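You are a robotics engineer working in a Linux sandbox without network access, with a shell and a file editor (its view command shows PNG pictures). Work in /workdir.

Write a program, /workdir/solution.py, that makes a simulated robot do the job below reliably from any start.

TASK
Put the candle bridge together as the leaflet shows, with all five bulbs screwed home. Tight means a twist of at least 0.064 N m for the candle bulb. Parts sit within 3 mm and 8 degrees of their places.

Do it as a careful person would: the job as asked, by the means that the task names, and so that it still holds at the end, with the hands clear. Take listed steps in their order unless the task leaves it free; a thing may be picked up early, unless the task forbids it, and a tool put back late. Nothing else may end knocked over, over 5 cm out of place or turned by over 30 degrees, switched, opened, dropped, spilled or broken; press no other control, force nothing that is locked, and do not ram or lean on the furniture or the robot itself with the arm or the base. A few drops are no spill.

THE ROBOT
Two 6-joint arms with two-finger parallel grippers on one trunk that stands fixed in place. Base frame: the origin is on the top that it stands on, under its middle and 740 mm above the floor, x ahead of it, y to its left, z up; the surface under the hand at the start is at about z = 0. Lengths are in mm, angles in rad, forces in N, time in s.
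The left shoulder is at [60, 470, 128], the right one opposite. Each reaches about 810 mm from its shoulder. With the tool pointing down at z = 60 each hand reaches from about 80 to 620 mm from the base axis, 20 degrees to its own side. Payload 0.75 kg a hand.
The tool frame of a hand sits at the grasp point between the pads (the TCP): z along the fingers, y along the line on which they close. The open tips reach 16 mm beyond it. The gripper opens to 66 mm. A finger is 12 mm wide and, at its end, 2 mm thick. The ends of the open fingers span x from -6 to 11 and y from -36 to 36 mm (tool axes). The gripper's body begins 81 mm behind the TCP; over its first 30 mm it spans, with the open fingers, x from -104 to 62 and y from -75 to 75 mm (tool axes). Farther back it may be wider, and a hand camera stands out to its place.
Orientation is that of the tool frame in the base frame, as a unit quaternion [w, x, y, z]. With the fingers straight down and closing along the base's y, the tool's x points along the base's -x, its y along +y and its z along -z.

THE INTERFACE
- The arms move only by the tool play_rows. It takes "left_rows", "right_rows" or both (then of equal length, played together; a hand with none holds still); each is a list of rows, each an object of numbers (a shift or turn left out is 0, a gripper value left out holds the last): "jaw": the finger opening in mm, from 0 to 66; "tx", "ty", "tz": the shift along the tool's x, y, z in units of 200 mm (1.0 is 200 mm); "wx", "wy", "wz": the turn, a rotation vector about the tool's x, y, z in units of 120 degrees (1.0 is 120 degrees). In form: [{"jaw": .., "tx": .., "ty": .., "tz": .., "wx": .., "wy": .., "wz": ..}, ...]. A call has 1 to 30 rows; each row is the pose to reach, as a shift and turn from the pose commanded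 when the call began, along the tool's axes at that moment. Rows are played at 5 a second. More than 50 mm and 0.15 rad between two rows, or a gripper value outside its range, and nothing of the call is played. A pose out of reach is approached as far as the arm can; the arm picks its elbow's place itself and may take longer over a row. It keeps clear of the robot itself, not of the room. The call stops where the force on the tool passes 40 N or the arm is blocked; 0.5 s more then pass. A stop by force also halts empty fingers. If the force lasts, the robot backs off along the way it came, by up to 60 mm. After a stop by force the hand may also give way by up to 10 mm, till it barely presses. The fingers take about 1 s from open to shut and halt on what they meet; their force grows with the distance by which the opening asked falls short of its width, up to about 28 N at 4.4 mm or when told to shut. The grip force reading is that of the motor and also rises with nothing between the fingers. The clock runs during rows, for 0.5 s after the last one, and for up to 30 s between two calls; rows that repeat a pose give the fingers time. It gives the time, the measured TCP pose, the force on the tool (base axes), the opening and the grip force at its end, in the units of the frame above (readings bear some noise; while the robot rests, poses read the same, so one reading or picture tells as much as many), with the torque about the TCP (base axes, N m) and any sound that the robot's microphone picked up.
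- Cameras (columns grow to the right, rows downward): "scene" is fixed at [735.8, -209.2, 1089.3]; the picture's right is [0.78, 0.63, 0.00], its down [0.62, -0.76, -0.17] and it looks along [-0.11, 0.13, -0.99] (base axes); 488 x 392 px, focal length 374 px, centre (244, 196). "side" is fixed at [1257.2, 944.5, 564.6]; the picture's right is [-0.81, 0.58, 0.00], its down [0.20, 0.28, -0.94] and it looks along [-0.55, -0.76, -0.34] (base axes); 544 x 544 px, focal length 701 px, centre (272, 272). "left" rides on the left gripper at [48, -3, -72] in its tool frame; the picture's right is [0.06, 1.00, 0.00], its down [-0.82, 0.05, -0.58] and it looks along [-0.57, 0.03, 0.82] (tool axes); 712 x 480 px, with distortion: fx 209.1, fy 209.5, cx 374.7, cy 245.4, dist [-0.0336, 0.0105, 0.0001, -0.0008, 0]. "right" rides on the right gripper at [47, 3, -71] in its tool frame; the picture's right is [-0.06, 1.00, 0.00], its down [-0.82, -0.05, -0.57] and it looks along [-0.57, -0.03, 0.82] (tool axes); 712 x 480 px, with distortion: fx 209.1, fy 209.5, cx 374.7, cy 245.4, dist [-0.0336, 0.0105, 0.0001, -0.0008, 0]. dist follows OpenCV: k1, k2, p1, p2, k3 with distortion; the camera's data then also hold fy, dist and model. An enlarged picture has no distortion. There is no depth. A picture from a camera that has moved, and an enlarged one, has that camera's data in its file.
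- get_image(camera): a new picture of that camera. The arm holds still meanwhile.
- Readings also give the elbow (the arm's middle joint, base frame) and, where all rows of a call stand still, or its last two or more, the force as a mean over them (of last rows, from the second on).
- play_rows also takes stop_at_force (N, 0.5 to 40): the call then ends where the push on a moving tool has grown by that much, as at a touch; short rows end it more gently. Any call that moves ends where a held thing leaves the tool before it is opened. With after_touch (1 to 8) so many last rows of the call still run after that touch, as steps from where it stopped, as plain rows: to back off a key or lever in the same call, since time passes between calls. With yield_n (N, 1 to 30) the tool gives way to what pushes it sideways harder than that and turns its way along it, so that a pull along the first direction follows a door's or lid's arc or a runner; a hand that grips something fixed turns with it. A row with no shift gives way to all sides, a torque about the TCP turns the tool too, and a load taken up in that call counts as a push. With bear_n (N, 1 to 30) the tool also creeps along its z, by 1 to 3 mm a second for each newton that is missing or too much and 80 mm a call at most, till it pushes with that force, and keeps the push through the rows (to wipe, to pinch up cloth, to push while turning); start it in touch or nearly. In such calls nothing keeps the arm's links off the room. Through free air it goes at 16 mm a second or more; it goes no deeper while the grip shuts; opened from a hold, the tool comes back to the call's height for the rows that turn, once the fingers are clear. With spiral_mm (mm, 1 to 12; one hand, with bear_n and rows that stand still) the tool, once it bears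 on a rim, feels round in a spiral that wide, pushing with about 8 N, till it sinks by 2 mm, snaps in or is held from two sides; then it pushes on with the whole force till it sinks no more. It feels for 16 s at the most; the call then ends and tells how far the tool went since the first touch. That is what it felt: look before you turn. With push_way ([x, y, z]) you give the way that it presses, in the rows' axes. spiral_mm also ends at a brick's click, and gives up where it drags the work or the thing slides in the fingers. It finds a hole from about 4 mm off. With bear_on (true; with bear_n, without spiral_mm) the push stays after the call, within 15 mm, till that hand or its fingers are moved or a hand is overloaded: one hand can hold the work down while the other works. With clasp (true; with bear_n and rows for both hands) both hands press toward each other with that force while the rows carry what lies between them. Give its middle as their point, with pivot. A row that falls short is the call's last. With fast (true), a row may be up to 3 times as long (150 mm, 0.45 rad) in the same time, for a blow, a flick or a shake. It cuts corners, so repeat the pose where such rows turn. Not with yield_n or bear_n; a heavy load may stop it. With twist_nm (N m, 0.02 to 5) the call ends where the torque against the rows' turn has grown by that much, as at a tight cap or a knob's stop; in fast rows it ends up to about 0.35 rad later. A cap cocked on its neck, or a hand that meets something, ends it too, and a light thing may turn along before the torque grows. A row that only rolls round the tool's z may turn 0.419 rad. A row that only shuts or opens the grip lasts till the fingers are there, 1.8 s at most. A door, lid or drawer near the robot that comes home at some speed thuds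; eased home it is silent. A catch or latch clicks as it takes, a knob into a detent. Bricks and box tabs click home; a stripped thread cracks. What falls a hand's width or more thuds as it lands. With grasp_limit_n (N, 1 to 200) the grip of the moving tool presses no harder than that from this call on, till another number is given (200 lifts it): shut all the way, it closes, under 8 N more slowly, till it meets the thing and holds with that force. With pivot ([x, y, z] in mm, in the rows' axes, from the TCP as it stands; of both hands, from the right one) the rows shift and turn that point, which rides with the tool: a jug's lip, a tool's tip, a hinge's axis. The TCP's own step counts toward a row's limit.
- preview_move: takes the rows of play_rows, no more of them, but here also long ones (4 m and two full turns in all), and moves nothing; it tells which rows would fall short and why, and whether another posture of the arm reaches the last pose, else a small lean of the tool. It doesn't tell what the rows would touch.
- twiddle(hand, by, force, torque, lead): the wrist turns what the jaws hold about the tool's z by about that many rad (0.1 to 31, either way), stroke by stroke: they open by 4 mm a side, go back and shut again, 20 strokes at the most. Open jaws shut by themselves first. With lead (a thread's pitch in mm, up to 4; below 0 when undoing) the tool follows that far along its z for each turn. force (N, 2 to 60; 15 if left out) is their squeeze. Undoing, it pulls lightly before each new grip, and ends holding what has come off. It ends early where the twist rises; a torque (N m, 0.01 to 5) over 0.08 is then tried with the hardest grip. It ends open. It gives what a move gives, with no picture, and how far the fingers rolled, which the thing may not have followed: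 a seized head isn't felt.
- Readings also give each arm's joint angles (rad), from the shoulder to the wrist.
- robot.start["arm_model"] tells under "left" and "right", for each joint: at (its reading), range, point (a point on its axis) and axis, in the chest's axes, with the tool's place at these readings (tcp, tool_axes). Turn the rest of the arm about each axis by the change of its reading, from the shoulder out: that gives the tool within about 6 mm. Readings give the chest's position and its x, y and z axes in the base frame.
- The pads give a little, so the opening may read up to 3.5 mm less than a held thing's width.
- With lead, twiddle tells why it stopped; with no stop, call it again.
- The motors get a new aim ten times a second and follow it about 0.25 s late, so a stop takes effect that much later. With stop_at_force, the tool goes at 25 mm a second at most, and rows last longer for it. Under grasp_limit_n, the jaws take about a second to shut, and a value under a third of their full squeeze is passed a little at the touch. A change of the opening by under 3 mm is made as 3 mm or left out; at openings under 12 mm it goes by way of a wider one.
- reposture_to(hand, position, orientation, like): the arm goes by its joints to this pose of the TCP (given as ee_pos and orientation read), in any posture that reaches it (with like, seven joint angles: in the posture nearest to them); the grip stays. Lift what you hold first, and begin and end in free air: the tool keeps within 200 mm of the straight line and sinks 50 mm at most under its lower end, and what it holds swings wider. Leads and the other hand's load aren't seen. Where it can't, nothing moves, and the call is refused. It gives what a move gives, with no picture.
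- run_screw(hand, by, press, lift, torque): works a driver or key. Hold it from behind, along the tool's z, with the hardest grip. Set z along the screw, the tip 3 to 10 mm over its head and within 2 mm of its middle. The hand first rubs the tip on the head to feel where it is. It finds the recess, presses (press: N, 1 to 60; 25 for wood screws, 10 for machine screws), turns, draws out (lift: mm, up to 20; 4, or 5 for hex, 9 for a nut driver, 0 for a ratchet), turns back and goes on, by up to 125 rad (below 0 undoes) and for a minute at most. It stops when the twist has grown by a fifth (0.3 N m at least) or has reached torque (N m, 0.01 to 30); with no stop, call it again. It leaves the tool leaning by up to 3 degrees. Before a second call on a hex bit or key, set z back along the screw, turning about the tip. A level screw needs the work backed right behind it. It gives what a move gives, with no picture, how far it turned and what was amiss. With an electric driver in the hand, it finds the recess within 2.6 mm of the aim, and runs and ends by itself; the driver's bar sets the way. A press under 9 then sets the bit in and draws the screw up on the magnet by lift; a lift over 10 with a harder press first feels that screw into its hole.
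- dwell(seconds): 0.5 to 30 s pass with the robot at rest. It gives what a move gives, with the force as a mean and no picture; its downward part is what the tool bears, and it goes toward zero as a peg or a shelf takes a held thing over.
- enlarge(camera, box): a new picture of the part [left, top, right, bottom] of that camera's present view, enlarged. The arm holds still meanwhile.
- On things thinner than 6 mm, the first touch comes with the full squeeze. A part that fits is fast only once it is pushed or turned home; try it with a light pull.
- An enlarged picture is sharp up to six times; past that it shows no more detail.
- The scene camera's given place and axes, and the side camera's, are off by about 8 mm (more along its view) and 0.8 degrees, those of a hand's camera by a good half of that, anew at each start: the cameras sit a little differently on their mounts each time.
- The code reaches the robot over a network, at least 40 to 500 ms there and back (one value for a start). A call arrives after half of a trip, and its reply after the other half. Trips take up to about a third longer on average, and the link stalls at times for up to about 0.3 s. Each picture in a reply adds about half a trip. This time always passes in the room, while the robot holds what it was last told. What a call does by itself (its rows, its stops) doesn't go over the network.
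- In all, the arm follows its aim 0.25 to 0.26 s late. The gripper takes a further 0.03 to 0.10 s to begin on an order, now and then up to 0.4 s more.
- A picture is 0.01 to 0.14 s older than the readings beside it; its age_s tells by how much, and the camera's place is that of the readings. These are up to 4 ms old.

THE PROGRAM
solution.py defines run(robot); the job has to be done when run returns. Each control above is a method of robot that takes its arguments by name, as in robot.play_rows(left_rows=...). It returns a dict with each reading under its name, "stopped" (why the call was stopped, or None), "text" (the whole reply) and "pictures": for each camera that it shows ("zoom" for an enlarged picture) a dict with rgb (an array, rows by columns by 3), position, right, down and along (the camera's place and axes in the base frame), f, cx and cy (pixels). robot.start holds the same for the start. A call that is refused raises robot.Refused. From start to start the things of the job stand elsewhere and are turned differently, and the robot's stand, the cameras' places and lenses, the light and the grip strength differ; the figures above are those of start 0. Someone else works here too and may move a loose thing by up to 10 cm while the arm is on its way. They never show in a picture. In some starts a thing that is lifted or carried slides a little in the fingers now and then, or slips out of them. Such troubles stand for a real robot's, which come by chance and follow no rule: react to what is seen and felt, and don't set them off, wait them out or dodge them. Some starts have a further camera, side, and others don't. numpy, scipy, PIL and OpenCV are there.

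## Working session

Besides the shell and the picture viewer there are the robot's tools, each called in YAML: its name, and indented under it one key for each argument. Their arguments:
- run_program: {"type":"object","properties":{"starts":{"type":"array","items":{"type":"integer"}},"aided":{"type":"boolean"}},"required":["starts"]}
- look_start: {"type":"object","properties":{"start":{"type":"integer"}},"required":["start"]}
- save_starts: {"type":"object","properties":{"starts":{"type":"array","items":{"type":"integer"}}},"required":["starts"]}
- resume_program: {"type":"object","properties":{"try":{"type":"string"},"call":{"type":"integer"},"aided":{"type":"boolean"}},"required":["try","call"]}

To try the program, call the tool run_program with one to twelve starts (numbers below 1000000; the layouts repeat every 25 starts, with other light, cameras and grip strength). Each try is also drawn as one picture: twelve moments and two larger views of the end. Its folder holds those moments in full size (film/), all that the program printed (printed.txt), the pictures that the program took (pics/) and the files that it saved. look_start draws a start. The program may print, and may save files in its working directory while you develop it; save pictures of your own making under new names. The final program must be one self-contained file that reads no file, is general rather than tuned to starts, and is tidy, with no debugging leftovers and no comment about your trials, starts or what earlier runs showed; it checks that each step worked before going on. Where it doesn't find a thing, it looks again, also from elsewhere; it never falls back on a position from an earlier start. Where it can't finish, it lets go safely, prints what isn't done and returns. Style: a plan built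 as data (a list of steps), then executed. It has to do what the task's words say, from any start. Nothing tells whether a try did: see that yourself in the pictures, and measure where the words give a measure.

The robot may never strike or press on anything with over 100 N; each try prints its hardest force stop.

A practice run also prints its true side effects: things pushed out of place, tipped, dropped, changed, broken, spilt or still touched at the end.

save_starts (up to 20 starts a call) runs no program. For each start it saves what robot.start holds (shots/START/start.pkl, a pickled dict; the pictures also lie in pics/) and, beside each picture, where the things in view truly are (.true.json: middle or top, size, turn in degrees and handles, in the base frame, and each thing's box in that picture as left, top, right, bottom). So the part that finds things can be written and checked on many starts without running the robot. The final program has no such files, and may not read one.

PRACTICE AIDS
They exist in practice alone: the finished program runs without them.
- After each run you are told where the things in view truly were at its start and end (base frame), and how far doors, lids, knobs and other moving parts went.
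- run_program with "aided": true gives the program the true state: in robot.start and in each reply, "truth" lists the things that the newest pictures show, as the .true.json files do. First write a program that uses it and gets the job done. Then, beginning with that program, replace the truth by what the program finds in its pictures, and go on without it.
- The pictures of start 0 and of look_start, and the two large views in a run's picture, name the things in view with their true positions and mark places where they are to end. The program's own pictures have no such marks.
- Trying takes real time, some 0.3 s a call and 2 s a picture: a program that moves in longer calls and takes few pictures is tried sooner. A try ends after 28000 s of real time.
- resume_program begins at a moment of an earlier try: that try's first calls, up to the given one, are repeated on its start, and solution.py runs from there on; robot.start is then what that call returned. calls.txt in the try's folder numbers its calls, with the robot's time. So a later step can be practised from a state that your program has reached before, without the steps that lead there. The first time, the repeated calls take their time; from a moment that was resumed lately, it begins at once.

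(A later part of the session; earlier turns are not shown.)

```bash
cd /workdir; cat src/c_vision.py src/d_arm.py
```

```text
# ---------------------------------------------------------------- pictures and edge fitting

def ramp(x, low, high):
    return np.clip((x - low) / (high - low), 0, 1)


def paint_likeness(rgb):
    """For white-balanced colours: how well each one suits each paint, from 0 to 1."""
    r, g, b = (rgb[..., k] + 6 for k in range(3))
    light, warm, yellow = (r + g + b) / 3, g / r, b / g
    red = ramp(warm, 0.72, 0.45) * ramp(yellow, 0.55, 0.8)
    return np.stack([
        red,
        ramp(b / r, 0.62, 0.4) * ramp(yellow, 0.9, 0.65) * ramp(warm, 0.25, 0.4),
        ramp(g / np.maximum(r, b), 1.1, 1.35),
        ramp(b / r, 0.65, 0.8) * ramp(warm, 1.25, 1.1) * ramp(light, 40, 80),
        ramp(yellow, 0.92, 0.78) * ramp(warm, 0.6, 0.72) * ramp(light, 40, 70),
        ramp(b / r, 0.9, 0.78) * ramp(warm, 0.45, 0.55),
        ramp(light, 70, 35),
        np.full(r.shape, 0.7, np.float32)], -1)


class View:
    """A picture without distortion, with the pose of its camera (x right, y down, z along)."""

    def __init__(self, pixels, f, middle, T, balance=(1, 1, 1)):
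        self.pixels, self.f, self.middle, self.T = pixels, f, np.asarray(middle, float), T
        self.height, self.width = pixels.shape[:2]
        self.balance, self.blurs, self.maps = np.float32(balance), {}, {}

    @property
    def rgb(self):
        return self.pixels * self.balance

    def part(self, low, high, shrink=1.0):
        """The part of the view between two corners, shrunk."""
        size = np.array([self.width, self.height])
        low = np.clip(low, 0, size - 16 * shrink).astype(int)
        high = np.clip(high, low + 16 * shrink, size).astype(int)
        pixels = self.pixels[low[1]:high[1], low[0]:high[0]]
        if shrink > 1:
            pixels = cv2.resize(pixels, None, fx=1 / shrink, fy=1 / shrink, interpolation=cv2.INTER_AREA)
        return View(pixels, self.f / shrink, (self.middle - low + 0.5) / shrink - 0.5, self.T, self.balance)

    def around(self, X, radius, finest=0.0):
        """The part of the view that shows a ball about a point, with pixels no finer than so many mm."""
        scale = self.f / max(apply(inverse(self.T), X)[2], 30)
        uv, reach = self.project(X), radius * scale * 1.15 + 8
        return self.part(uv - reach, uv + reach, max(1.0, scale * finest))

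    def shrunk(self, shrink):
        return self.part(np.zeros(2), np.array([self.width, self.height]), shrink)

    @property
    def eye(self):
        return self.T[:3, 3]

    def project(self, X):
        local = apply(inverse(self.T), X)
        return local[..., :2] / np.maximum(local[..., 2:], 1e-3) * self.f + self.middle

    def rays(self, uv):
        xy = (np.asarray(uv, float) - self.middle) / self.f
        return np.concatenate([xy, np.ones(xy.shape[:-1] + (1,))], -1) @ self.T[:3, :3].T

    def on_level(self, uv, z):
        rays = self.rays(uv)
        return self.eye + rays * ((z - self.eye[2]) / rays[..., 2:])

    def contains(self, uv, margin=3):
        return (uv >= margin).all(-1) & (uv[..., 0] < self.width - margin) & (uv[..., 1] < self.height - margin)

    def slopes(self, X):
        """How the picture of each point moves as the point does: N x 2 x 3."""
        local = apply(inverse(self.T), X)
        J = np.zeros((len(X), 2, 3))
        J[:, 0, 0] = J[:, 1, 1] = 1
        J[:, :, 2] = -local[:, :2] / local[:, 2:]
        return J * (self.f / local[:, 2])[:, None, None] @ self.T[:3, :3].T

    def blurred(self, sigma):
        if sigma not in self.blurs:
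            self.blurs[sigma] = cv2.GaussianBlur(self.rgb, (0, 0), sigma)
        return self.blurs[sigma]

    def edge_maps(self, shrink):
        """Edge strength in eight directions, and paint likeness, on a picture shrunk by a whole number."""
        if shrink not in self.maps:
            h, w = self.height // shrink, self.width // shrink
            small = cv2.resize(self.rgb[:h * shrink, :w * shrink], (w, h), interpolation=cv2.INTER_AREA)
            small = cv2.GaussianBlur(small, (0, 0), 0.6)
            tone = np.sqrt(small + 8)
            gx, gy = (cv2.Sobel(tone, -1, *d, scale=1 / 8) for d in ((1, 0), (0, 1)))
            xx, xy, yy = (gx * gx).sum(-1), (gx * gy).sum(-1), (gy * gy).sum(-1)
            total = xx + yy + 1e-6
            strength = np.sqrt(total) / (np.sqrt(total) + 0.25 + cv2.blur(np.sqrt(total), (7, 7)))
            edges = np.empty((8, h, w), np.float32)
            for k in range(8):
                c, s = np.cos(k * np.pi / 8), np.sin(k * np.pi / 8)
                share = (c * c * xx + 2 * c * s * xy + s * s * yy) / total
                edges[k] = strength * share ** 4
            self.maps[shrink] = edges, paint_likeness(small)
        return self.maps[shrink]


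def camera_pose(picture):
    u, _, vt = np.linalg.svd(np.c_[picture['right'], picture['down'], picture['along']])
    return pose(u @ vt, picture['position'])


def view_of(picture, T=None, balance=(1, 1, 1)):
    middle = np.array([picture['cx'], picture['cy']]) - 0.5
    return View(picture['rgb'], picture['f'], middle, camera_pose(picture) if T is None else T, balance)


def grey_balance(pixels):
    """Factors that make the table top, the commonest greyish thing in view, plain grey."""
    rgb = pixels[::4, ::4].reshape(-1, 3) + 1.0
    light = rgb.mean(1)
    tint = rgb / light[:, None]
    centre = np.ones(3)
    for reach in (0.25, 0.12, 0.07):
        near = (np.abs(tint - centre).max(1) < reach) & (light > 70) & (light < 220)
        if near.sum() > 50:
            centre = np.median(tint[near], axis=0)
    return 1 / centre


class Outline:
    """The edges of some solids that a view shows, as points with normals in the picture."""

    def __init__(self, view, solids, screens=(), spacing=6.0):
        rows, owners = [np.zeros((0, 10))], [np.zeros(0, int)]
        for k, (shape, T) in enumerate(solids):
            eye = apply(inverse(T), view.eye)
            distance = max(dist(eye, shape.centre) - shape.radius / 2, 60)
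            uv = view.project(apply(T, shape.centre))
            if distance > 2 * shape.radius and not view.contains(uv, -3 * view.f * shape.radius / distance):
                continue
            edge = shape.outline(eye, spacing * distance / view.f)
            edge[:, :3] = apply(T, edge[:, :3])
            edge[:, 3:6], edge[:, 6:9] = edge[:, 3:6] @ T[:3, :3].T, edge[:, 6:9] @ T[:3, :3].T
            edge = edge[view.contains(view.project(edge[:, :3]), 5)]
            others = [s for j, s in enumerate(solids) if j != k]
            edge = edge[~hidden(others + list(screens), view.eye, edge[:, :3])]
            rows.append(edge)
            owners.append(np.full(len(edge), k))
        rows = np.vstack(rows)
        self.view, self.X, self.paint, self.owner = view, rows[:, :3], rows[:, 9].astype(int), np.concatenate(owners)
        self.uv, self.slopes = view.project(self.X), view.slopes(self.X)
        along = unit(np.einsum('nij,nj->ni', self.slopes, rows[:, 3:6]))
        normal = np.c_[-along[:, 1], along[:, 0]]
        outward = np.einsum('ni,nij,nj->n', normal, self.slopes, rows[:, 6:9])
        self.normal = normal * np.where(outward < 0, -1, 1)[:, None]

    def motion(self, about):
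        """How each point moves in the picture with a twist of the solids about a point: N x 2 x 6."""
        return np.concatenate([self.slopes, np.cross((self.X - about)[:, None], self.slopes)], 2)

    def scores(self, shifts, shrink):
        """How well the outline lies on edges, for each of some guesses (guesses x N x 2 shifts in pixels)."""
        edges, paints = self.view.edge_maps(shrink)
        h, w = edges.shape[1:]
        uv = (self.uv + shifts + 0.5) / shrink
        bins = np.round(np.arctan2(self.normal[:, 1], self.normal[:, 0]) * 8 / np.pi).astype(int) % 8
        inner = uv - 1.5 * self.normal
        u, v = np.clip(uv[..., 0], 0, w - 1).astype(int), np.clip(uv[..., 1], 0, h - 1).astype(int)
        iu, iv = np.clip(inner[..., 0], 0, w - 1).astype(int), np.clip(inner[..., 1], 0, h - 1).astype(int)
        return (edges[bins, v, u] * (0.25 + 0.75 * paints[iv, iu, self.paint])).mean(-1)

    def edges_near(self, reach, blur):
        """Edge candidates along each normal: their offsets in pixels and their worth (0 where there is none)."""
        side = int(np.ceil(2 * blur))
        steps = np.arange(-reach - side, reach + side + 1, dtype=np.float32)
        along = np.c_[-self.normal[:, 1], self.normal[:, 0]]
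        strip = 0
        for slide in (-1.5, 0, 1.5):
            at = (self.uv + slide * along)[:, None] + steps[:, None] * self.normal[:, None]
            strip = strip + cv2.remap(self.view.blurred(blur), at.astype(np.float32), None, cv2.INTER_LINEAR,
                                      borderMode=cv2.BORDER_REPLICATE) / 3
        n = 2 * reach + 1
        slope = np.linalg.norm(strip[:, 2:] - strip[:, :-2], axis=-1) / 2
        before, here, after = (slope[:, side - 1 + k:side - 1 + k + n] for k in (-1, 0, 1))
        offsets = steps[side:side + n] + np.clip((after - before) / (2 * (2 * here - before - after) + 1e-6), -0.5, 0.5)
        inner, outer = strip[:, :n], strip[:, 2 * side:]
        contrast = np.linalg.norm(np.sqrt(inner + 8) - np.sqrt(outer + 8), axis=-1)
        likeness = paint_likeness(inner)[np.arange(len(strip)), :, self.paint]
        worth = contrast ** 2 / (contrast ** 2 + 0.6) * (0.25 + 0.75 * likeness)
        worth *= np.sqrt(here / (here.max(1, keepdims=True) + 1e-6))
        return offsets, worth * ((here >= before) & (here > after))


class Fit:
    """A twist (about a point) that lays solids onto their edges, with its covariance and the share of edges found."""

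    def __init__(self, twist, about, cov, found, count, information=None):
        self.twist, self.about, self.cov, self.found, self.count = twist, about, cov, found, count
        self.information = information

    def moved(self, T):
        return nudged(T, self.twist, self.about)


def spread_of(shift, angle):
    """Twist directions scaled by their uncertainty, as columns; each argument is one number or three."""
    scale = np.r_[np.broadcast_to(shift, 3), np.broadcast_to(angle, 3)]
    return np.diag(scale)[:, scale > 0]


def search_edges(outline, about, spread, finest=1):
    """The best twist within the spread, by a coarse-to-fine random search; also its score."""
    rng = np.random.default_rng(0)
    motion = outline.motion(about) @ spread
    n = spread.shape[1]
    flat = motion.reshape(-1, n)
    sizes, axes = np.linalg.eigh(flat.T @ flat / len(motion))
    sizes = np.sqrt(np.maximum(sizes, 1e-9))
    motion = (motion @ axes).astype(np.float32)
    size = np.sqrt(np.prod(np.ptp(outline.uv, axis=0) + 1))
    shrink = int(np.clip(min(sizes.max() / 2, size / 14), finest, 8))
    guesses = rng.normal(size=(900, n)) * np.minimum(1, sizes / shrink) * 1.2
    guesses[0] = 0
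    while True:
        for scatter in (1.0, 0.5):
            score = outline.scores(np.einsum('nik,gk->gni', motion, guesses.astype(np.float32)), shrink)
            order = np.argsort(-score * np.exp(-0.012 * (guesses ** 2).sum(1)))[:24]
            best, guesses = guesses[order], np.repeat(guesses[order], 12, 0)
            guesses += rng.normal(size=guesses.shape) * np.minimum(0.6, scatter * shrink / sizes)
            guesses[::12] = best
        if shrink <= finest:
            return spread @ axes @ best[0], float(score[order[0]])
        shrink = max(finest, shrink // 2)


def fit_edges(views, solids, about, spread, screens=(), search=True, spacing=7.0, blur=1.0, coarse=2):
    """Fit solids, as one rigid body, to one or more views; spread holds the uncertain twists as columns."""
    twist, n = np.zeros(6), spread.shape[1]
    nothing = Fit(twist, about, spread @ spread.T, 0.0, 0, np.zeros((6, 6)))
    if search:
        outline = Outline(views[0], solids, screens, spacing * 1.4)
        if len(outline.X) < 8:
            return nothing
        twist, _ = search_edges(outline, about, spread, coarse)
    z = np.linalg.lstsq(spread, twist, rcond=None)[0]
    for reach, widths in ((7, (3.0, 2.0, 1.5)), (4, (1.4, 1.0, 0.8, 0.8))):
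        moved = [(shape, nudged(T, spread @ z, about)) for shape, T in solids]
        outlines = [o for o in (Outline(v, moved, screens, spacing) for v in views) if len(o.X)]
        if sum(len(o.X) for o in outlines) < 8:
            return nothing
        centre = about + (spread @ z)[:3]
        full = np.vstack([np.einsum('ni,nik->nk', o.normal, o.motion(centre)) for o in outlines])
        offsets, worth = (np.vstack(part) for part in zip(*(o.edges_near(reach, blur) for o in outlines)))
        J, step = full @ spread, np.zeros(n)
        for width in np.array(widths) * max(1.0, blur):
            share = worth * np.exp(-0.5 * ((offsets - (J @ step)[:, None]) / width) ** 2)
            total = share.sum(1)
            aim = (share * offsets).sum(1) / (total + 1e-9)
            weight = total / (total + 0.12) / width ** 2
            step = np.linalg.solve(J.T @ (J * weight[:, None]) + np.eye(n), J.T @ (weight * aim) - z)
        z = z + step
    information = full.T @ (full * weight[:, None])
    cov = spread @ np.linalg.inv(spread.T @ information @ spread + np.eye(n)) @ spread.T
    return Fit(spread @ z, about, cov, float((total / (total + 0.12)).mean()), len(total), information)



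# ---------------------------------------------------------------- the arms

UPPER_ARM, ELBOW_OFFSET, FOREARM, HAND = 305.85, 0.19596, 300.0, 199.7
JOINT_LOW = np.array([-2.6, -1.2, 0.42, -2.9, 0.25, -2.95])
JOINT_HIGH = np.array([2.6, 1.17, 2.9, 2.9, 2.13, 2.95])
# A joint comes to rest SAG beyond its command, less PLAY in the direction that it last moved.
SAG = np.array([0.0, 8.5, 9.5, 0.0, -0.5, 0.0]) / 1000
PLAY = np.array([4.4, 10.0, 6.3, 1.5, 2.0, 6.5]) / 1000
# What may be amiss in an arm: joint zeros, the camera's shift and turn on its mount, the foot's shift and tilt.
AMISS = np.array([0.02, 0.012, 0.012] + [0.025] * 3 + [3.5] * 3 + [0.006] * 3 + [20, 20, 3] + [0.005] * 2)
POSE_NOISE = np.diag([0.25] * 3 + [0.0008] * 3) ** 2
WIDE_OPEN = 66.0


def chain(q):
    """Elbow, wrist and tool pose for joint angles (... x 6), reckoned from the shoulder."""
    waist = rot_z(q[..., 0])
    elbow = (waist @ rot_y(q[..., 1] + ELBOW_OFFSET))[..., 2] * UPPER_ARM
    forearm = waist @ rot_y(q[..., 1] + q[..., 2])
    wrist = elbow + forearm[..., 2] * FOREARM
    R = forearm @ rot_z(q[..., 3]) @ rot_y(q[..., 4]) @ rot_z(q[..., 5])
    return elbow, wrist, pose(R, wrist + R[..., 2] * HAND)


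def unchain(T):
    """Joint angles for tool poses (... x 4 x 4) reckoned from the shoulder; the arm is stretched if too short."""
    x, y, z = np.moveaxis(T[..., :3, 3] - T[..., :3, 2] * HAND, -1, 0)
    bend = np.arccos(np.clip((x * x + y * y + z * z - UPPER_ARM ** 2 - FOREARM ** 2) / (2 * UPPER_ARM * FOREARM), -1, 1))
    lean = np.arctan2(np.hypot(x, y), z) - np.arctan2(FOREARM * np.sin(bend), UPPER_ARM + FOREARM * np.cos(bend))
    waist = np.arctan2(y, x)
    M = np.swapaxes(rot_z(waist) @ rot_y(lean + bend), -1, -2) @ T[..., :3, :3]
    return np.stack([waist, lean - ELBOW_OFFSET, bend + ELBOW_OFFSET, np.arctan2(M[..., 1, 2], M[..., 0, 2]),
                     np.arccos(np.clip(M[..., 2, 2], -1, 1)), np.arctan2(M[..., 2, 1], -M[..., 2, 0])], -1)


def within_limits(q):
    return ((q > JOINT_LOW) & (q < JOINT_HIGH)).all(-1)


def tool_axes(bearing, tilt, roll):
    """A tool that points down, tilted towards a bearing; with no roll its camera is on the near, lower side."""
    return rot_z(bearing) @ rot_y(np.pi - np.asarray(tilt)) @ rot_z(roll)


def paced(path, step=32.0, swing=0.12):
    """A joint path cut anew into rows that start and end gently."""
    fine = np.vstack([np.linspace(a, b, 12, endpoint=False) for a, b in zip(path, path[1:])] + [path[-1:]])
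    T = chain(fine)[2]
    moves = twist_between(T[:-1], T[1:])
    effort = np.max([np.linalg.norm(moves[:, :3], axis=1) / step, np.linalg.norm(moves[:, 3:], axis=1) / swing,
                     np.abs(np.diff(fine, axis=0)).max(1) / 0.14], 0)
    done = np.r_[0, np.cumsum(effort + 1e-9)]
    if done[-1] < 2:
        marks = np.linspace(0, done[-1], int(done[-1] * 2) + 2)[1:]
    else:
        marks = np.r_[np.linspace(0.4, done[-1] - 0.7, int(done[-1] - 1.1) + 2), done[-1] - 0.2, done[-1]]
    return np.stack([np.interp(marks, done, fine[:, j]) for j in range(6)], 1)


class Arm:
    """One arm with its camera. Poses are true ones: the arm learns from pictures what is amiss in its readings."""

    def __init__(self, robot, side):
        self.robot, self.side = robot, side
        self.outward = 1.0 if side == 'left' else -1.0
        self.shoulder = np.array([60.0, 470 * self.outward, 128.0])
        self.read(robot.start)
        picture = robot.start['pictures'][side]
        self.read_mount = inverse(shifted(chain(self.q)[2], self.shoulder)) @ camera_pose(picture)
        self.focal, self.middle = picture['f'], np.array([picture['cx'], picture['cy']])
        self.size = np.array(picture['rgb'].shape[1::-1], float)
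        self.balance = np.ones(3)
        self.command = self.q - SAG * 0.6
        self.jaw, self.held = WIDE_OPEN, None
        self.sightings, self.amiss, self.doubt = [], np.zeros(len(AMISS)), np.eye(len(AMISS))
        self.zeros, self.mount, self.foot = self.build(self.amiss)

    def read(self, reply):
        w, x, y, z = reply[self.side + '_orientation']
        R = Rotation.from_quat([x, y, z, w]).as_matrix()
        self.q = unchain(pose(R, np.array(reply[self.side + '_ee_pos']) - self.shoulder))
        self.opening, self.reply = reply[self.side + '_opening'], reply

    def build(self, amiss):
        e = amiss * AMISS
        return e[:6], nudged(self.read_mount, e[6:12]), pose(turn([e[15], e[16], 0]), self.shoulder + e[12:15])

    def tool_at(self, q):
        return self.foot @ chain(q + self.zeros)[2]

    def joints_for(self, T):
        return unchain(inverse(self.foot) @ T) - self.zeros

    @property
    def tool(self):
        return self.tool_at(self.q)

    @property
    def camera(self):
        return self.tool @ self.mount

    def camera_slopes(self, q):
        """The camera's poses at some joint angles, and their twists with each thing amiss (N x 6 x 17)."""
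        cameras = self.tool_at(q) @ self.mount
        slopes = []
        for change in 0.01 * np.eye(len(AMISS)):
            zeros, mount, foot = self.build(self.amiss + change)
            slopes.append(twist_between(cameras, foot @ chain(q + zeros)[2] @ mount) / 0.01)
        return cameras, np.stack(slopes, -1)

    def learn(self, camera, cov):
        """Take in where the camera truly is at the present joint angles."""
        self.sightings.append((self.q, camera, np.linalg.inv(2 * cov + POSE_NOISE)))
        q, seen, weights = (np.array(column) for column in zip(*self.sightings))
        trust = np.ones(len(q))
        for _ in range(3):
            cameras, A = self.camera_slopes(q)
            misses = twist_between(cameras, seen)
            WA = weights @ A * trust[:, None, None]
            self.doubt = np.linalg.inv(np.einsum('nik,nil->kl', A, WA) + np.eye(len(AMISS)))
            step = self.doubt @ (np.einsum('nik,ni->k', WA, misses) - self.amiss)
            misses -= A @ step
            trust = 1 / (1 + (np.einsum('ni,nij,nj->n', misses, weights, misses) / 25) ** 2)
            self.amiss = self.amiss + step
            self.zeros, self.mount, self.foot = self.build(self.amiss)

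    def camera_spread(self):
        """The twists, as columns, by which the camera may be off its reckoned pose."""
        A = self.camera_slopes(self.q[None])[1][0]
        return np.linalg.cholesky(A @ self.doubt @ A.T + 4 * POSE_NOISE)

    def look(self, zoom, at=None):
        """A view from the hand's camera, enlarged about a point; by default about the middle of its upper half."""
        centre = self.middle * (1, 0.5)
        if at is not None:
            local = apply(inverse(self.camera), at)
            centre = self.middle + self.focal * local[:2] / max(local[2], 1.0)
        corner = np.clip(centre - self.size / zoom / 2, 0, self.size - self.size / zoom)
        box = [int(round(x)) for x in (*corner, *(corner + self.size / zoom))]
        picture = self.robot.enlarge(camera=self.side, box=box)['pictures']['zoom']
        self.q = unchain(shifted(camera_pose(picture) @ inverse(self.read_mount), -self.shoulder))
        return view_of(picture, self.camera, self.balance)

    def send(self, commands, **options):
        """Play commanded joint angles as rows; says whether all of them were played."""
        for first in range(0, len(commands), 30):
            part = commands[first:first + 30]
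            steps = twist_between(pose(), inverse(chain(self.command)[2]) @ chain(part)[2])
            steps /= [200] * 3 + [120 * DEG] * 3
            rows = [dict(zip(('tx', 'ty', 'tz', 'wx', 'wy', 'wz'), map(float, s)), jaw=self.jaw) for s in steps]
            self.read(self.robot.play_rows(**{self.side + '_rows': rows}, **options))
            self.command = part[-1]
            if self.reply['stopped']:
                self.command = self.q - SAG
                return False
        return True

    def play(self, rows, touching=False, **options):
        """Go through joint angles, leading each joint by its play; in free air the command is then reckoned anew."""
        commands, rest, command = [], self.q, self.command
        for q in rows:
            moving = np.abs(q - rest) > 0.0004
            command = np.where(moving, q - SAG + PLAY * np.sign(q - rest), command)
            rest = np.where(moving, q, rest)
            commands.append(command)
        far = np.abs(rows[-1] - self.q) > 0.05
        through = self.send(np.array(commands), **options)
        if through and not touching:
            self.command = self.command + np.where(far, 0.6, 0.4) * (self.q - rest)
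        return through

    def follow(self, path, step=32.0, **options):
        return self.play(paced(np.vstack([self.q, path]), step), **options)

    def line(self, start, end):
        """Joint angles along a straight way between two tool poses."""
        twist = twist_between(start, end)
        n = int(max(dist(twist[:3]) / 12, dist(twist[3:]) / 0.08)) + 1
        return self.joints_for(np.array([nudged(start, twist * k / n) for k in range(1, n + 1)]))

    def slide(self, T, step=20.0, **options):
        return self.follow(self.line(self.tool, T), step, **options)

    def settle(self, T, tolerance=(1.0, 1.0, 1.5), point=(0, 0, 0), tries=6):
        """Bring a point of the tool to where it is at the pose T; gives the miss."""
        miss = apply(self.tool, point) - apply(T, point)
        for _ in range(tries):
            if dist(miss / tolerance) < 1 and dist(twist_between(self.tool, T)[3:]) < 0.02:
                break
            self.slide(T)
            miss = apply(self.tool, point) - apply(T, point)
        return miss

    def grip(self, jaw, force=200, rows=1):
        self.jaw = float(np.clip(jaw, 0, WIDE_OPEN))
        self.send(np.tile(self.command, (rows, 1)), grasp_limit_n=force)
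        return self.opening
```

```bash
cd /workdir; cat dev/xbase.py dev/lib.py dev/s1.py dev/build.py
```

```text
import pickle, time
np.set_printoptions(precision=2,suppress=True,linewidth=170)
LOG=[]
def keep(tag,view,arm=None,**kw):
    LOG.append(dict(tag=tag,pic=dict(rgb=np.clip(view.rgb,0,255).astype(np.uint8),f=view.f,cx=view.middle[0]+.5,cy=view.middle[1]+.5),T=view.T.copy(),tool=None if arm is None else arm.tool,opening=None if arm is None else arm.opening,side=None if arm is None else arm.side,**kw))
def save(): pickle.dump(LOG,open('log.pkl','wb'))
def rough_fingers(T,w):
    return [(Hull([(x,s*(w/2+y),z) for x,y,z in [(-8,-1,17),(13,-1,17),(-8,4,17),(13,4,17),(-25,-1,-75),(25,-1,-75),(-25,55,-70),(25,55,-70),(-20,60,-45),(22,60,-45)]]),T) for s in(-1,1)]
def radial(a,p,tilt=0,roll=0,daz=0):
    return pose(tool_axes(np.arctan2(p[1]-a.shoulder[1],p[0]-a.shoulder[0])+daz*DEG,tilt*DEG,roll*DEG),p)
def jgo(a,T):
    q=a.joints_for(T)
    if not within_limits(q): print('LIMIT',q);return False
    a.follow(q[None]);return True
def sight(a,B,zoom=2,at=None,extra=(),verbose=True):
    v=a.look(zoom,at);T0=v.T.copy()
    f=fit_edges([v],B,v.eye.copy(),a.camera_spread()*1.2,rough_fingers(a.tool,a.opening)+list(extra))
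    v.T=inverse(f.moved(pose()))@v.T
    f=fit_edges([v],B,v.eye.copy(),spread_of(4,.02),rough_fingers(v.T@inverse(a.mount),a.opening)+list(extra),search=False)
    v.T=inverse(f.moved(pose()))@v.T;d=twist_between(T0,v.T)
    if f.found>.5: a.learn(v.T,f.cov)
    if verbose: print('sight',a.side,'%.2f'%f.found,f.count,d[:3],d[3:]/DEG)
    return v
def xcal(a,Tb):
    B=placed(BRIDGE,Tb);s=a.outward
    for (x,y,z),tilt,roll,daz in (((-20,150,230),10,0,0),((0,110,230),25,70,0),((-10,60,240),35,170*s*0+150,0),((10,180,200),20,-80,-50*s),((-40,120,220),35,-20,45*s),((0,100,220),15,-150,0),((-20,200,170),45,0,-20*s)):
        if jgo(a,radial(a,apply(Tb,(x,y*s,z)),tilt,roll,daz)):
            keep('cal',sight(a,B,1.6),a)
    print((a.amiss*AMISS*([1000]*6+[1]*3+[1000]*3+[1]*3+[1000]*2)).round(1));print((np.sqrt(np.diag(a.doubt))*AMISS*([1000]*6+[1]*3+[1000]*3+[1]*3+[1000]*2)).round(1))
def truth_bridge(robot):
    t=[t for t in robot.start['truth'] if t['name']=='candle bridge'][0]
    return pose(rot_z((t['yaw']-90)*DEG),(t['centre'][0],t['centre'][1],0))
def fixed_look(robot,cam,T,at,zoom):
    p=robot.start['pictures'][cam];size=np.array(p['rgb'].shape[1::-1],float);l=apply(inverse(T),at);c=np.array([p['cx'],p['cy']])+p['f']*l[:2]/l[2]
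    c=np.clip(c-size/zoom/2,0,size-size/zoom)
    return View(robot.enlarge(camera=cam,box=[int(round(x)) for x in (*c,*(c+size/zoom))])['pictures']['zoom'],T)
rough_fingers=fingers
def fitpart(v,kind,T,spread,screens,search=True):
    sh=SHAPES[kind];f=fit_edges([v],[(sh,T)],apply(T,sh.centre),spread,screens,search=search,blur=1.3);return f.moved(T),f
def grasp_pose(Tp,h,R,zp=11): return pose(R,apply(Tp,(0,0,h))-R@[4.5,0,zp])
def rd(a,tag=''):
    r=a.reply;s=a.side;print(tag,'t%.0f'%r['t'],'F',r[s+'_force'],'Tq',r[s+'_torque'],'open',r[s+'_opening'],r[s+'_gripper_force'],r['stopped'] or '', [l for l in r['text'].split('\n') if 'sound' in l.lower() or 'hear' in l.lower()])
def inhand(a,kind,G,tag):
    T=a.tool@G;v=a.look(3,apply(T,SHAPES[kind].centre*.6));T=a.tool@G
    T2,f=fitpart(v,kind,T,spread_of(2,.08),fingers(a.tool,a.opening));G2=inverse(a.tool)@T2
    print(tag,'inhand %.2f'%f.found,f.count,'foot',G2[:3,3],'axis',G2[:3,2]*57.3,'sd',np.sqrt(np.diag(f.cov))*[1,1,1,57,57,57]);keep(tag,v,a,kind=kind,part=T2);return G2
def xpick(a,kind,foot,h,tilt,roll,force=200,daz=0,axis=UP):
    Tp=axis_pose(foot,axis);R=radial(a,foot,tilt,roll,daz)[:3,:3];w=SHAPES[kind].r*2+14
    a.jaw=float(w);T=grasp_pose(Tp,h,R)
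    jgo(a,shifted(T,(0,0,150)));jgo(a,shifted(T,-R[:,2]*60))
    v=a.look(3,apply(Tp,SHAPES[kind].centre));Tp,f=fitpart(v,kind,Tp,spread_of((4,4,.7),.01),fingers(a.tool,a.opening));keep('pre',v,a,kind=kind,part=Tp)
    print(kind,'seen',Tp[:3,3],'%.2f'%f.found)
    T=grasp_pose(Tp,h,R);a.settle(shifted(T,-R[:,2]*25));print('miss',a.settle(T))
    t0=a.tool;a.grip(0,force);rd(a,'grip');print('moved by grip',twist_between(t0,a.tool)[:3])
    G=inverse(a.tool)@Tp;print('expected foot',G[:3,3],G[:3,2]*57.3)
    a.slide(shifted(a.tool,(0,0,30)),10);rd(a,'lift');G=inhand(a,kind,G,'lifted');a.slide(shifted(a.tool,(0,0,190-a.tool[2,3])));return G
def aligned(a,G,foot,R):
    R=turn(turn_onto(R@G[:3,2],UP))@R;return pose(R,foot-R@G[:3,3])
def xplace(a,kind,G,mouth,R,depth,B,off=(0,0,0),high=210):
    mouth=np.array(mouth)
    T=aligned(a,G,mouth+[0,0,15],R);jgo(a,shifted(T,(0,0,max(high-T[2,3],20))));a.slide(T)
    G=inhand(a,kind,G,'over');keep('w',sight(a,B,1.6,mouth,[(SHAPES[kind],a.tool@G)]),a)
    T=aligned(a,G,mouth+[0,0,3]+off,R);print('miss',a.settle(T,(.6,.6,1.5),G[:3,3],10));rd(a,'above')
    for d in depth:
        a.slide(aligned(a,G,mouth+[0,0,-d]+off,R),4,touching=True);rd(a,'down %d %s'%(d,apply(a.tool,G[:3,3])-mouth))
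    return inhand(a,kind,G,'in')
def xrelease(a,kind,G,B):
    Tp=a.tool@G;a.grip(SHAPES[kind].r*2+12);a.slide(shifted(a.tool,-a.tool[:3,2]*45+[0,0,10]),10)
    keep('after',a.look(3,Tp[:3,3]),a);a.slide(shifted(a.tool,(0,0,max(10,220-a.tool[2,3]))))
def ckpt(robot,name,**things):
    arms=[a for a in things.values() if isinstance(a,Arm)]
    for a in arms: a.robot=None
    pickle.dump(things,open(name+'.pkl','wb'))
    for a in arms: a.robot=robot
    print('CKPT',name,'t',arms[0].reply['t'])
def extra(r):
    return [l for l in r['text'].split('\n') if not any(l.startswith(k) for k in('t:','left_','right_','chest','left joints','right joints'))]
def strokes(a,top,n,force,span=2.4,parts=3,press=1.0,hh=18):
    for k in range(n):
        a.grip(30)
        q=a.q.copy();q[5]=-span/2;a.play(np.linspace(a.q,q,int(abs(a.q[5]-q[5])/.14)+2)[1:])
        v=a.look(4,top+[0,0,15]);Tp,f=fitpart(v,'bulb',pose(p=top-[0,0,7]),spread_of((.5,.5,4),.015),fingers(a.tool,a.opening))
        print('stroke',k,'force',force,'depth',Tp[:3,3]-top,'tilt',Tp[:2,2]*57,'%.2f'%f.found)
        T=grasp_pose(pose(p=np.r_[top[:2],Tp[2,3]]),hh,turn(turn_onto(a.tool[:3,2],-UP))@a.tool[:3,:3]);a.settle(T)
        a.grip(0,force);T0=a.tool
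        for j in range(parts):
            P=np.array([nudged(T0,np.r_[0,0,-press-.3*s,0,0,-s],top) for s in np.linspace(j*span/parts,(j+1)*span/parts,8)[1:]])
            a.play(a.joints_for(P),touching=True);r=a.reply
            print('    lag5 %.1f'%((a.q-a.command)[5]*1000),'Tq',r['left_torque'],'F',r['left_force'],r['left_opening'],r['left_gripper_force'],(a.tool[:3,3]-P[-1][:3,3]).round(1),extra(r))
import sys,types
def register():
    m=types.ModuleType('sol');sys.modules['sol']=m
    for k,c in list(globals().items()):
        if isinstance(c,type) and c.__module__ in(__name__,'builtins','__main__') and k[0].isupper(): c.__module__='sol';setattr(m,k,c)
register()
def restore(robot,path):
    d=pickle.load(open(path,'rb'))
    for a in d.values():
        if isinstance(a,Arm): a.robot=robot
    return d
import glob,os,pickle,json,sys,time
os.environ['OPENBLAS_NUM_THREADS']='1'
exec(compile(''.join(open(f).read() for f in sorted(glob.glob('/workdir/src/*.py'))),'/workdir/dev/all_src.py','exec'))
open('/workdir/dev/all_src.py','w').write(''.join(open(f).read() for f in sorted(glob.glob('/workdir/src/*.py'))))
np.set_printoptions(precision=2,suppress=True,linewidth=170)
from PIL import Image
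def loadpic(f):
    j=json.load(open(f[:-4]+'.json'));j['rgb']=np.array(Image.open(f).convert('RGB'));return j
def draw(view,groups,scale=1,screens=(),text='',spacing=5):
    im=cv2.resize(np.clip(view.rgb,0,255).astype(np.uint8),None,fx=scale,fy=scale,interpolation=cv2.INTER_CUBIC if scale>=1 else cv2.INTER_AREA)
    for solids,col in groups:
        o=Outline(view,solids,screens,spacing/scale)
        for u in o.uv: cv2.circle(im,tuple(np.round(((u+.5)*scale-.5)*16).astype(int)),14,col,-1,cv2.LINE_AA,4)
    cv2.putText(im,text,(4,14),0,.5,(0,0,0),3);cv2.putText(im,text,(4,14),0,.5,(0,255,255),1)
    return im
def sheet(ims,cols,out='/workdir/m.png'):
    H=max(i.shape[0] for i in ims);W=max(i.shape[1] for i in ims);m=np.zeros((H*((len(ims)+cols-1)//cols),W*cols,3),np.uint8)
    for k,i in enumerate(ims): m[k//cols*H:k//cols*H+i.shape[0],k%cols*W:k%cols*W+i.shape[1]]=i
    Image.fromarray(m).save(out)
def readpose(r,h):
    q=r[h+'_orientation'];return pose(Rotation.from_quat([q[1],q[2],q[3],q[0]]).as_matrix(),r[h+'_ee_pos'])
from lib import *
def load(st):
    f=sorted(glob.glob(f'/workdir/runs/*_start{st}/mosaic.pkl'))[-1];d=pickle.load(open(f,'rb'))
    v=view_of(d['big'],balance=grey_balance(d['big']['rgb']));return v,d['truth']
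def bridge_truth(truth):
    t=[t for t in truth if t['name']=='candle bridge'][0];return pose(rot_z((t['yaw']-90)*DEG),(t['centre'][0],t['centre'][1],0))
def calibrated(st):
    v,truth=load(st);Tb=bridge_truth(truth);B=placed(BRIDGE,Tb)
    for sh,sp in ((3,spread_of(8,.015)),(1,spread_of(5,.006))):
        c=v.around(Tb[:3,3]+[0,0,50],270);c=c.shrunk(sh);f=fit_edges([c],B,v.eye.copy(),sp,search=sh>1,coarse=1);v.T=inverse(f.moved(pose()))@v.T
    return v,truth,Tb,f
def ortho(v,z,x=(0,800),y=(-620,620),s=.75):
    Y,X=np.meshgrid(np.arange(y[0],y[1],1/s),np.arange(x[0],x[1],1/s));uv=v.project(np.stack([X,Y,X*0+z],-1)).astype(np.float32)
    im=np.clip(cv2.remap(cv2.GaussianBlur(v.rgb,(0,0),.7),uv,None,cv2.INTER_LINEAR),0,255).astype(np.uint8)
    for a in range(0,800,100):
        for b in range(-600,700,100): cv2.circle(im,(int((b-y[0])*s),int((a-x[0])*s)),2,(0,255,255),-1)
    return im
if __name__=='__main__':
    ims=[]
    for st in map(int,sys.argv[1:]):
        v,truth,Tb,f=calibrated(st);print(st,v.balance,f.found,f.count,v.eye);ims.append(ortho(v,0))
    sheet(ims,2)
import sys,glob,os
"""build.py [experiment.py] -> solution.py"""
files=sorted(glob.glob('/workdir/src/*.py'))
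s=''.join(open(f).read() for f in files)
for f in sys.argv[1:]: s+='\n\n'+open(f).read()
compile(s,'solution.py','exec')
open('/workdir/solution.py','w').write(s);print(len(s.splitlines()),'lines')
```

```bash
cd /workdir; cat lay.py; python3 lay.py 0; python3 lay.py 3; cat shots/3/pics/*scene.true.json | head -50; ls shots/3 shots/3/pics
```

```text
import json,glob,sys
for s in map(int,sys.argv[1:]):
    seen={}
    for f in sorted(glob.glob(f'shots/{s}/pics/*.true.json')):
        for t in json.load(open(f))['things']:
            seen[(t['name'],tuple(t['centre']))]=t
    print('--- start',s)
    for k in sorted(seen):
        t=seen[k]; print(' ',t['name'],t['centre'],t['size'],'yaw',t['yaw'],'tilt',t['tilt'],t['foot_top_z'],{a:b for a,b in t.items() if a not in('name','centre','size','yaw','tilt','foot_top_z','box')})
--- start 0
  candle bridge [460.0, 0.0, 79.0] [440.0, 100.0, 157.0] yaw 90.0 tilt 0 [0.0, 157.0] {}
  candle bulb [642.0, 209.0, 9.0] [18.0, 18.0, 56.0] yaw 1.0 tilt 90 [-2.0, 20.0] {}
  candle sleeve [314.0, -366.0, 30.0] [22.0, 21.0, 60.0] yaw 178.0 tilt 0 [0.0, 60.0] {}
  candle sleeve [343.0, -444.0, 10.0] [22.0, 21.0, 60.0] yaw 150.0 tilt 90 [-4.0, 25.0] {}
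  candle sleeve [423.0, -350.0, 42.0] [22.0, 21.0, 60.0] yaw 176.0 tilt 0 [12.0, 72.0] {}
  candle sleeve [480.0, -230.0, 28.0] [22.0, 21.0, 60.0] yaw -3.0 tilt 59 [2.0, 53.0] {}
  candle sleeve [579.0, -375.0, 42.0] [22.0, 21.0, 60.0] yaw 90.0 tilt 0 [12.0, 72.0] {}
  drip cup [309.0, -228.0, 6.0] [36.0, 34.0, 11.0] yaw -8.0 tilt 0 [0.0, 11.0] {}
  drip cup [423.0, -284.0, 18.0] [36.0, 34.0, 11.0] yaw -152.0 tilt 0 [12.0, 23.0] {}
  drip cup [515.0, -300.0, 18.0] [36.0, 34.0, 11.0] yaw 90.0 tilt 0 [12.0, 23.0] {}
  drip cup [584.0, -248.0, 14.0] [36.0, 34.0, 11.0] yaw 147.0 tilt 34 [-4.0, 32.0] {}
  drip cup [662.0, -250.0, 15.0] [36.0, 34.0, 11.0] yaw 31.0 tilt 38 [-4.0, 35.0] {}
  wooden tree [532.0, 209.0, 9.0] [18.0, 18.0, 47.0] yaw -2.0 tilt 90 [-2.0, 20.0] {}
  wooden tree [561.0, 294.0, 32.0] [18.0, 18.0, 47.0] yaw 88.0 tilt 0 [8.0, 55.0] {}
  wooden tree [582.0, 207.0, 24.0] [18.0, 18.0, 47.0] yaw 65.0 tilt 0 [0.0, 47.0] {}
  wooden tree [601.0, 244.0, 24.0] [18.0, 18.0, 47.0] yaw -101.0 tilt 0 [0.0, 47.0] {}
--- start 3
  candle bridge [429.0, 9.0, 79.0] [440.0, 100.0, 157.0] yaw 95.0 tilt 0 [0.0, 157.0] {}
  candle bulb [685.0, 311.0, 28.0] [18.0, 18.0, 56.0] yaw 103.0 tilt 0 [0.0, 56.0] {}
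  candle sleeve [315.0, -349.0, 30.0] [22.0, 21.0, 60.0] yaw -179.0 tilt 0 [0.0, 60.0] {}
  candle sleeve [408.0, -386.0, 42.0] [22.0, 21.0, 60.0] yaw 134.0 tilt 0 [12.0, 72.0] {}
  candle sleeve [520.0, -219.0, 10.0] [22.0, 21.0, 60.0] yaw 1.0 tilt 90 [0.0, 21.0] {}
  candle sleeve [571.0, -358.0, 42.0] [22.0, 21.0, 60.0] yaw -76.0 tilt 0 [12.0, 72.0] {}
  candle sleeve [628.0, -262.0, 42.0] [22.0, 21.0, 60.0] yaw 139.0 tilt 0 [12.0, 72.0] {}
  drip cup [311.0, -287.0, 6.0] [36.0, 34.0, 11.0] yaw 76.0 tilt 0 [0.0, 11.0] {}
  drip cup [441.0, -321.0, 18.0] [36.0, 34.0, 11.0] yaw -113.0 tilt 0 [12.0, 23.0] {}
  drip cup [515.0, -300.0, 18.0] [36.0, 34.0, 11.0] yaw 90.0 tilt 0 [12.0, 23.0] {}
  drip cup [579.0, -300.0, 18.0] [36.0, 34.0, 11.0] yaw 90.0 tilt 0 [12.0, 23.0] {}
  drip cup [676.0, -430.0, 12.0] [36.0, 34.0, 11.0] yaw 79.0 tilt 23 [-2.0, 26.0] {}
  wooden tree [419.0, 290.0, 32.0] [18.0, 18.0, 47.0] yaw 90.0 tilt 0 [8.0, 55.0] {}
  wooden tree [483.0, 290.0, 32.0] [18.0, 18.0, 47.0] yaw 90.0 tilt 0 [8.0, 55.0] {}
  wooden tree [538.0, 218.0, 24.0] [18.0, 18.0, 47.0] yaw 137.0 tilt 0 [0.0, 47.0] {}
  wooden tree [596.0, 215.0, 24.0] [18.0, 18.0, 47.0] yaw -16.0 tilt 0 [0.0, 47.0] {}
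{"time_s": 0.0, "things": [{"name": "candle bridge", "centre": [429.0, 9.0, 79.0], "size": [440.0, 100.0, 157.0], "yaw": 95.0, "tilt": 0, "foot_top_z": [0.0, 157.0], "box": [145, 82, 327, 198]}, {"name": "drip cup", "centre": [676.0, -430.0, 12.0], "size": [36.0, 34.0, 11.0], "yaw": 79.0, "tilt": 23, "foot_top_z": [-2.0, 26.0], "box": [81, 297, 98, 315]}, {"name": "candle sleeve", "centre": [628.0, -262.0, 42.0], "size": [22.0, 21.0, 60.0], "yaw": 139.0, "tilt": 0, "foot_top_z": [12.0, 72.0], "box": [147, 246, 162, 261]}, {"name": "drip cup", "centre": [579.0, -300.0, 18.0], "size": [36.0, 34.0, 11.0], "yaw": 90.0, "tilt": 0, "foot_top_z": [12.0, 23.0], "box": [125, 234, 142, 250]}, {"name": "candle sleeve", "centre": [571.0, -358.0, 42.0], "size": [22.0, 21.0, 60.0], "yaw": -76.0, "tilt": 0, "foot_top_z": [12.0, 72.0], "box": [95, 238, 113, 254]}, {"name": "drip cup", "centre": [515.0, -300.0, 18.0], "size": [36.0, 34.0, 11.0], "yaw": 90.0, "tilt": 0, "foot_top_z": [12.0, 23.0], "box": [116, 208, 133, 225]}, {"name": "candle sleeve", "centre": [408.0, -386.0, 42.0], "size": [22.0, 21.0, 60.0], "yaw": 134.0, "tilt": 0, "foot_top_z": [12.0, 72.0], "box": [62, 176, 81, 194]}, {"name": "drip cup", "centre": [441.0, -321.0, 18.0], "size": [36.0, 34.0, 11.0], "yaw": -113.0, "tilt": 0, "foot_top_z": [12.0, 23.0], "box": [98, 183, 115, 199]}, {"name": "candle sleeve", "centre": [520.0, -219.0, 10.0], "size": [22.0, 21.0, 60.0], "yaw": 1.0, "tilt": 90, "foot_top_z": [0.0, 21.0], "box": [146, 198, 174, 216]}, {"name": "drip cup", "centre": [311.0, -287.0, 6.0], "size": [36.0, 34.0, 11.0], "yaw": 76.0, "tilt": 0, "foot_top_z": [0.0, 11.0], "box": [98, 133, 114, 149]}, {"name": "candle sleeve", "centre": [315.0, -349.0, 30.0], "size": [22.0, 21.0, 60.0], "yaw": -179.0, "tilt": 0, "foot_top_z":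 [0.0, 60.0], "box": [69, 137, 87, 156]}, {"name": "wooden tree", "centre": [596.0, 215.0, 24.0], "size": [18.0, 18.0, 47.0], "yaw": -16.0, "tilt": 0, "foot_top_z": [0.0, 47.0], "box": [340, 163, 349, 173]}, {"name": "wooden tree", "centre": [538.0, 218.0, 24.0], "size": [18.0, 18.0, 47.0], "yaw": 137.0, "tilt": 0, "foot_top_z": [0.0, 47.0], "box": [331, 142, 339, 152]}, {"name": "wooden tree", "centre": [483.0, 290.0, 32.0], "size": [18.0, 18.0, 47.0], "yaw": 90.0, "tilt": 0, "foot_top_z": [8.0, 55.0], "box": [348, 111, 357, 121]}, {"name": "wooden tree", "centre": [419.0, 290.0, 32.0], "size": [18.0, 18.0, 47.0], "yaw": 90.0, "tilt": 0, "foot_top_z": [8.0, 55.0], "box": [337, 89, 345, 100]}, {"name": "candle bulb", "centre": [685.0, 311.0, 28.0], "size": [18.0, 18.0, 56.0], "yaw": 103.0, "tilt": 0, "foot_top_z": [0.0, 56.0], "box": [394, 181, 405, 192]}]}shots/3:
pics
start.pkl

shots/3/pics:
000_left.json
000_left.png
000_left.true.json
000_right.json
000_right.png
000_right.true.json
000_scene.json
000_scene.png
000_scene.true.json
000_side.json
000_side.png
000_side.true.json
```

```bash
cd /workdir/dev; python3 s1.py 0 1 2 3
```

```text
0 [0.98 1.02 1.01] 0.7426211742019879 1042 [ 740.99 -212.24 1086.21]
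1 [0.98 1.01 1.02] 0.6747633610092442 1085 [1006.98  129.76 1406.75]
2 [0.98 1.01 1.01] 0.7007617396992915 1055 [ 817.06 -107.6  1136.81]
3 [0.98 1.01 1.  ] 0.6852992101522128 1250 [ 881.87 -160.55 1014.09]
```

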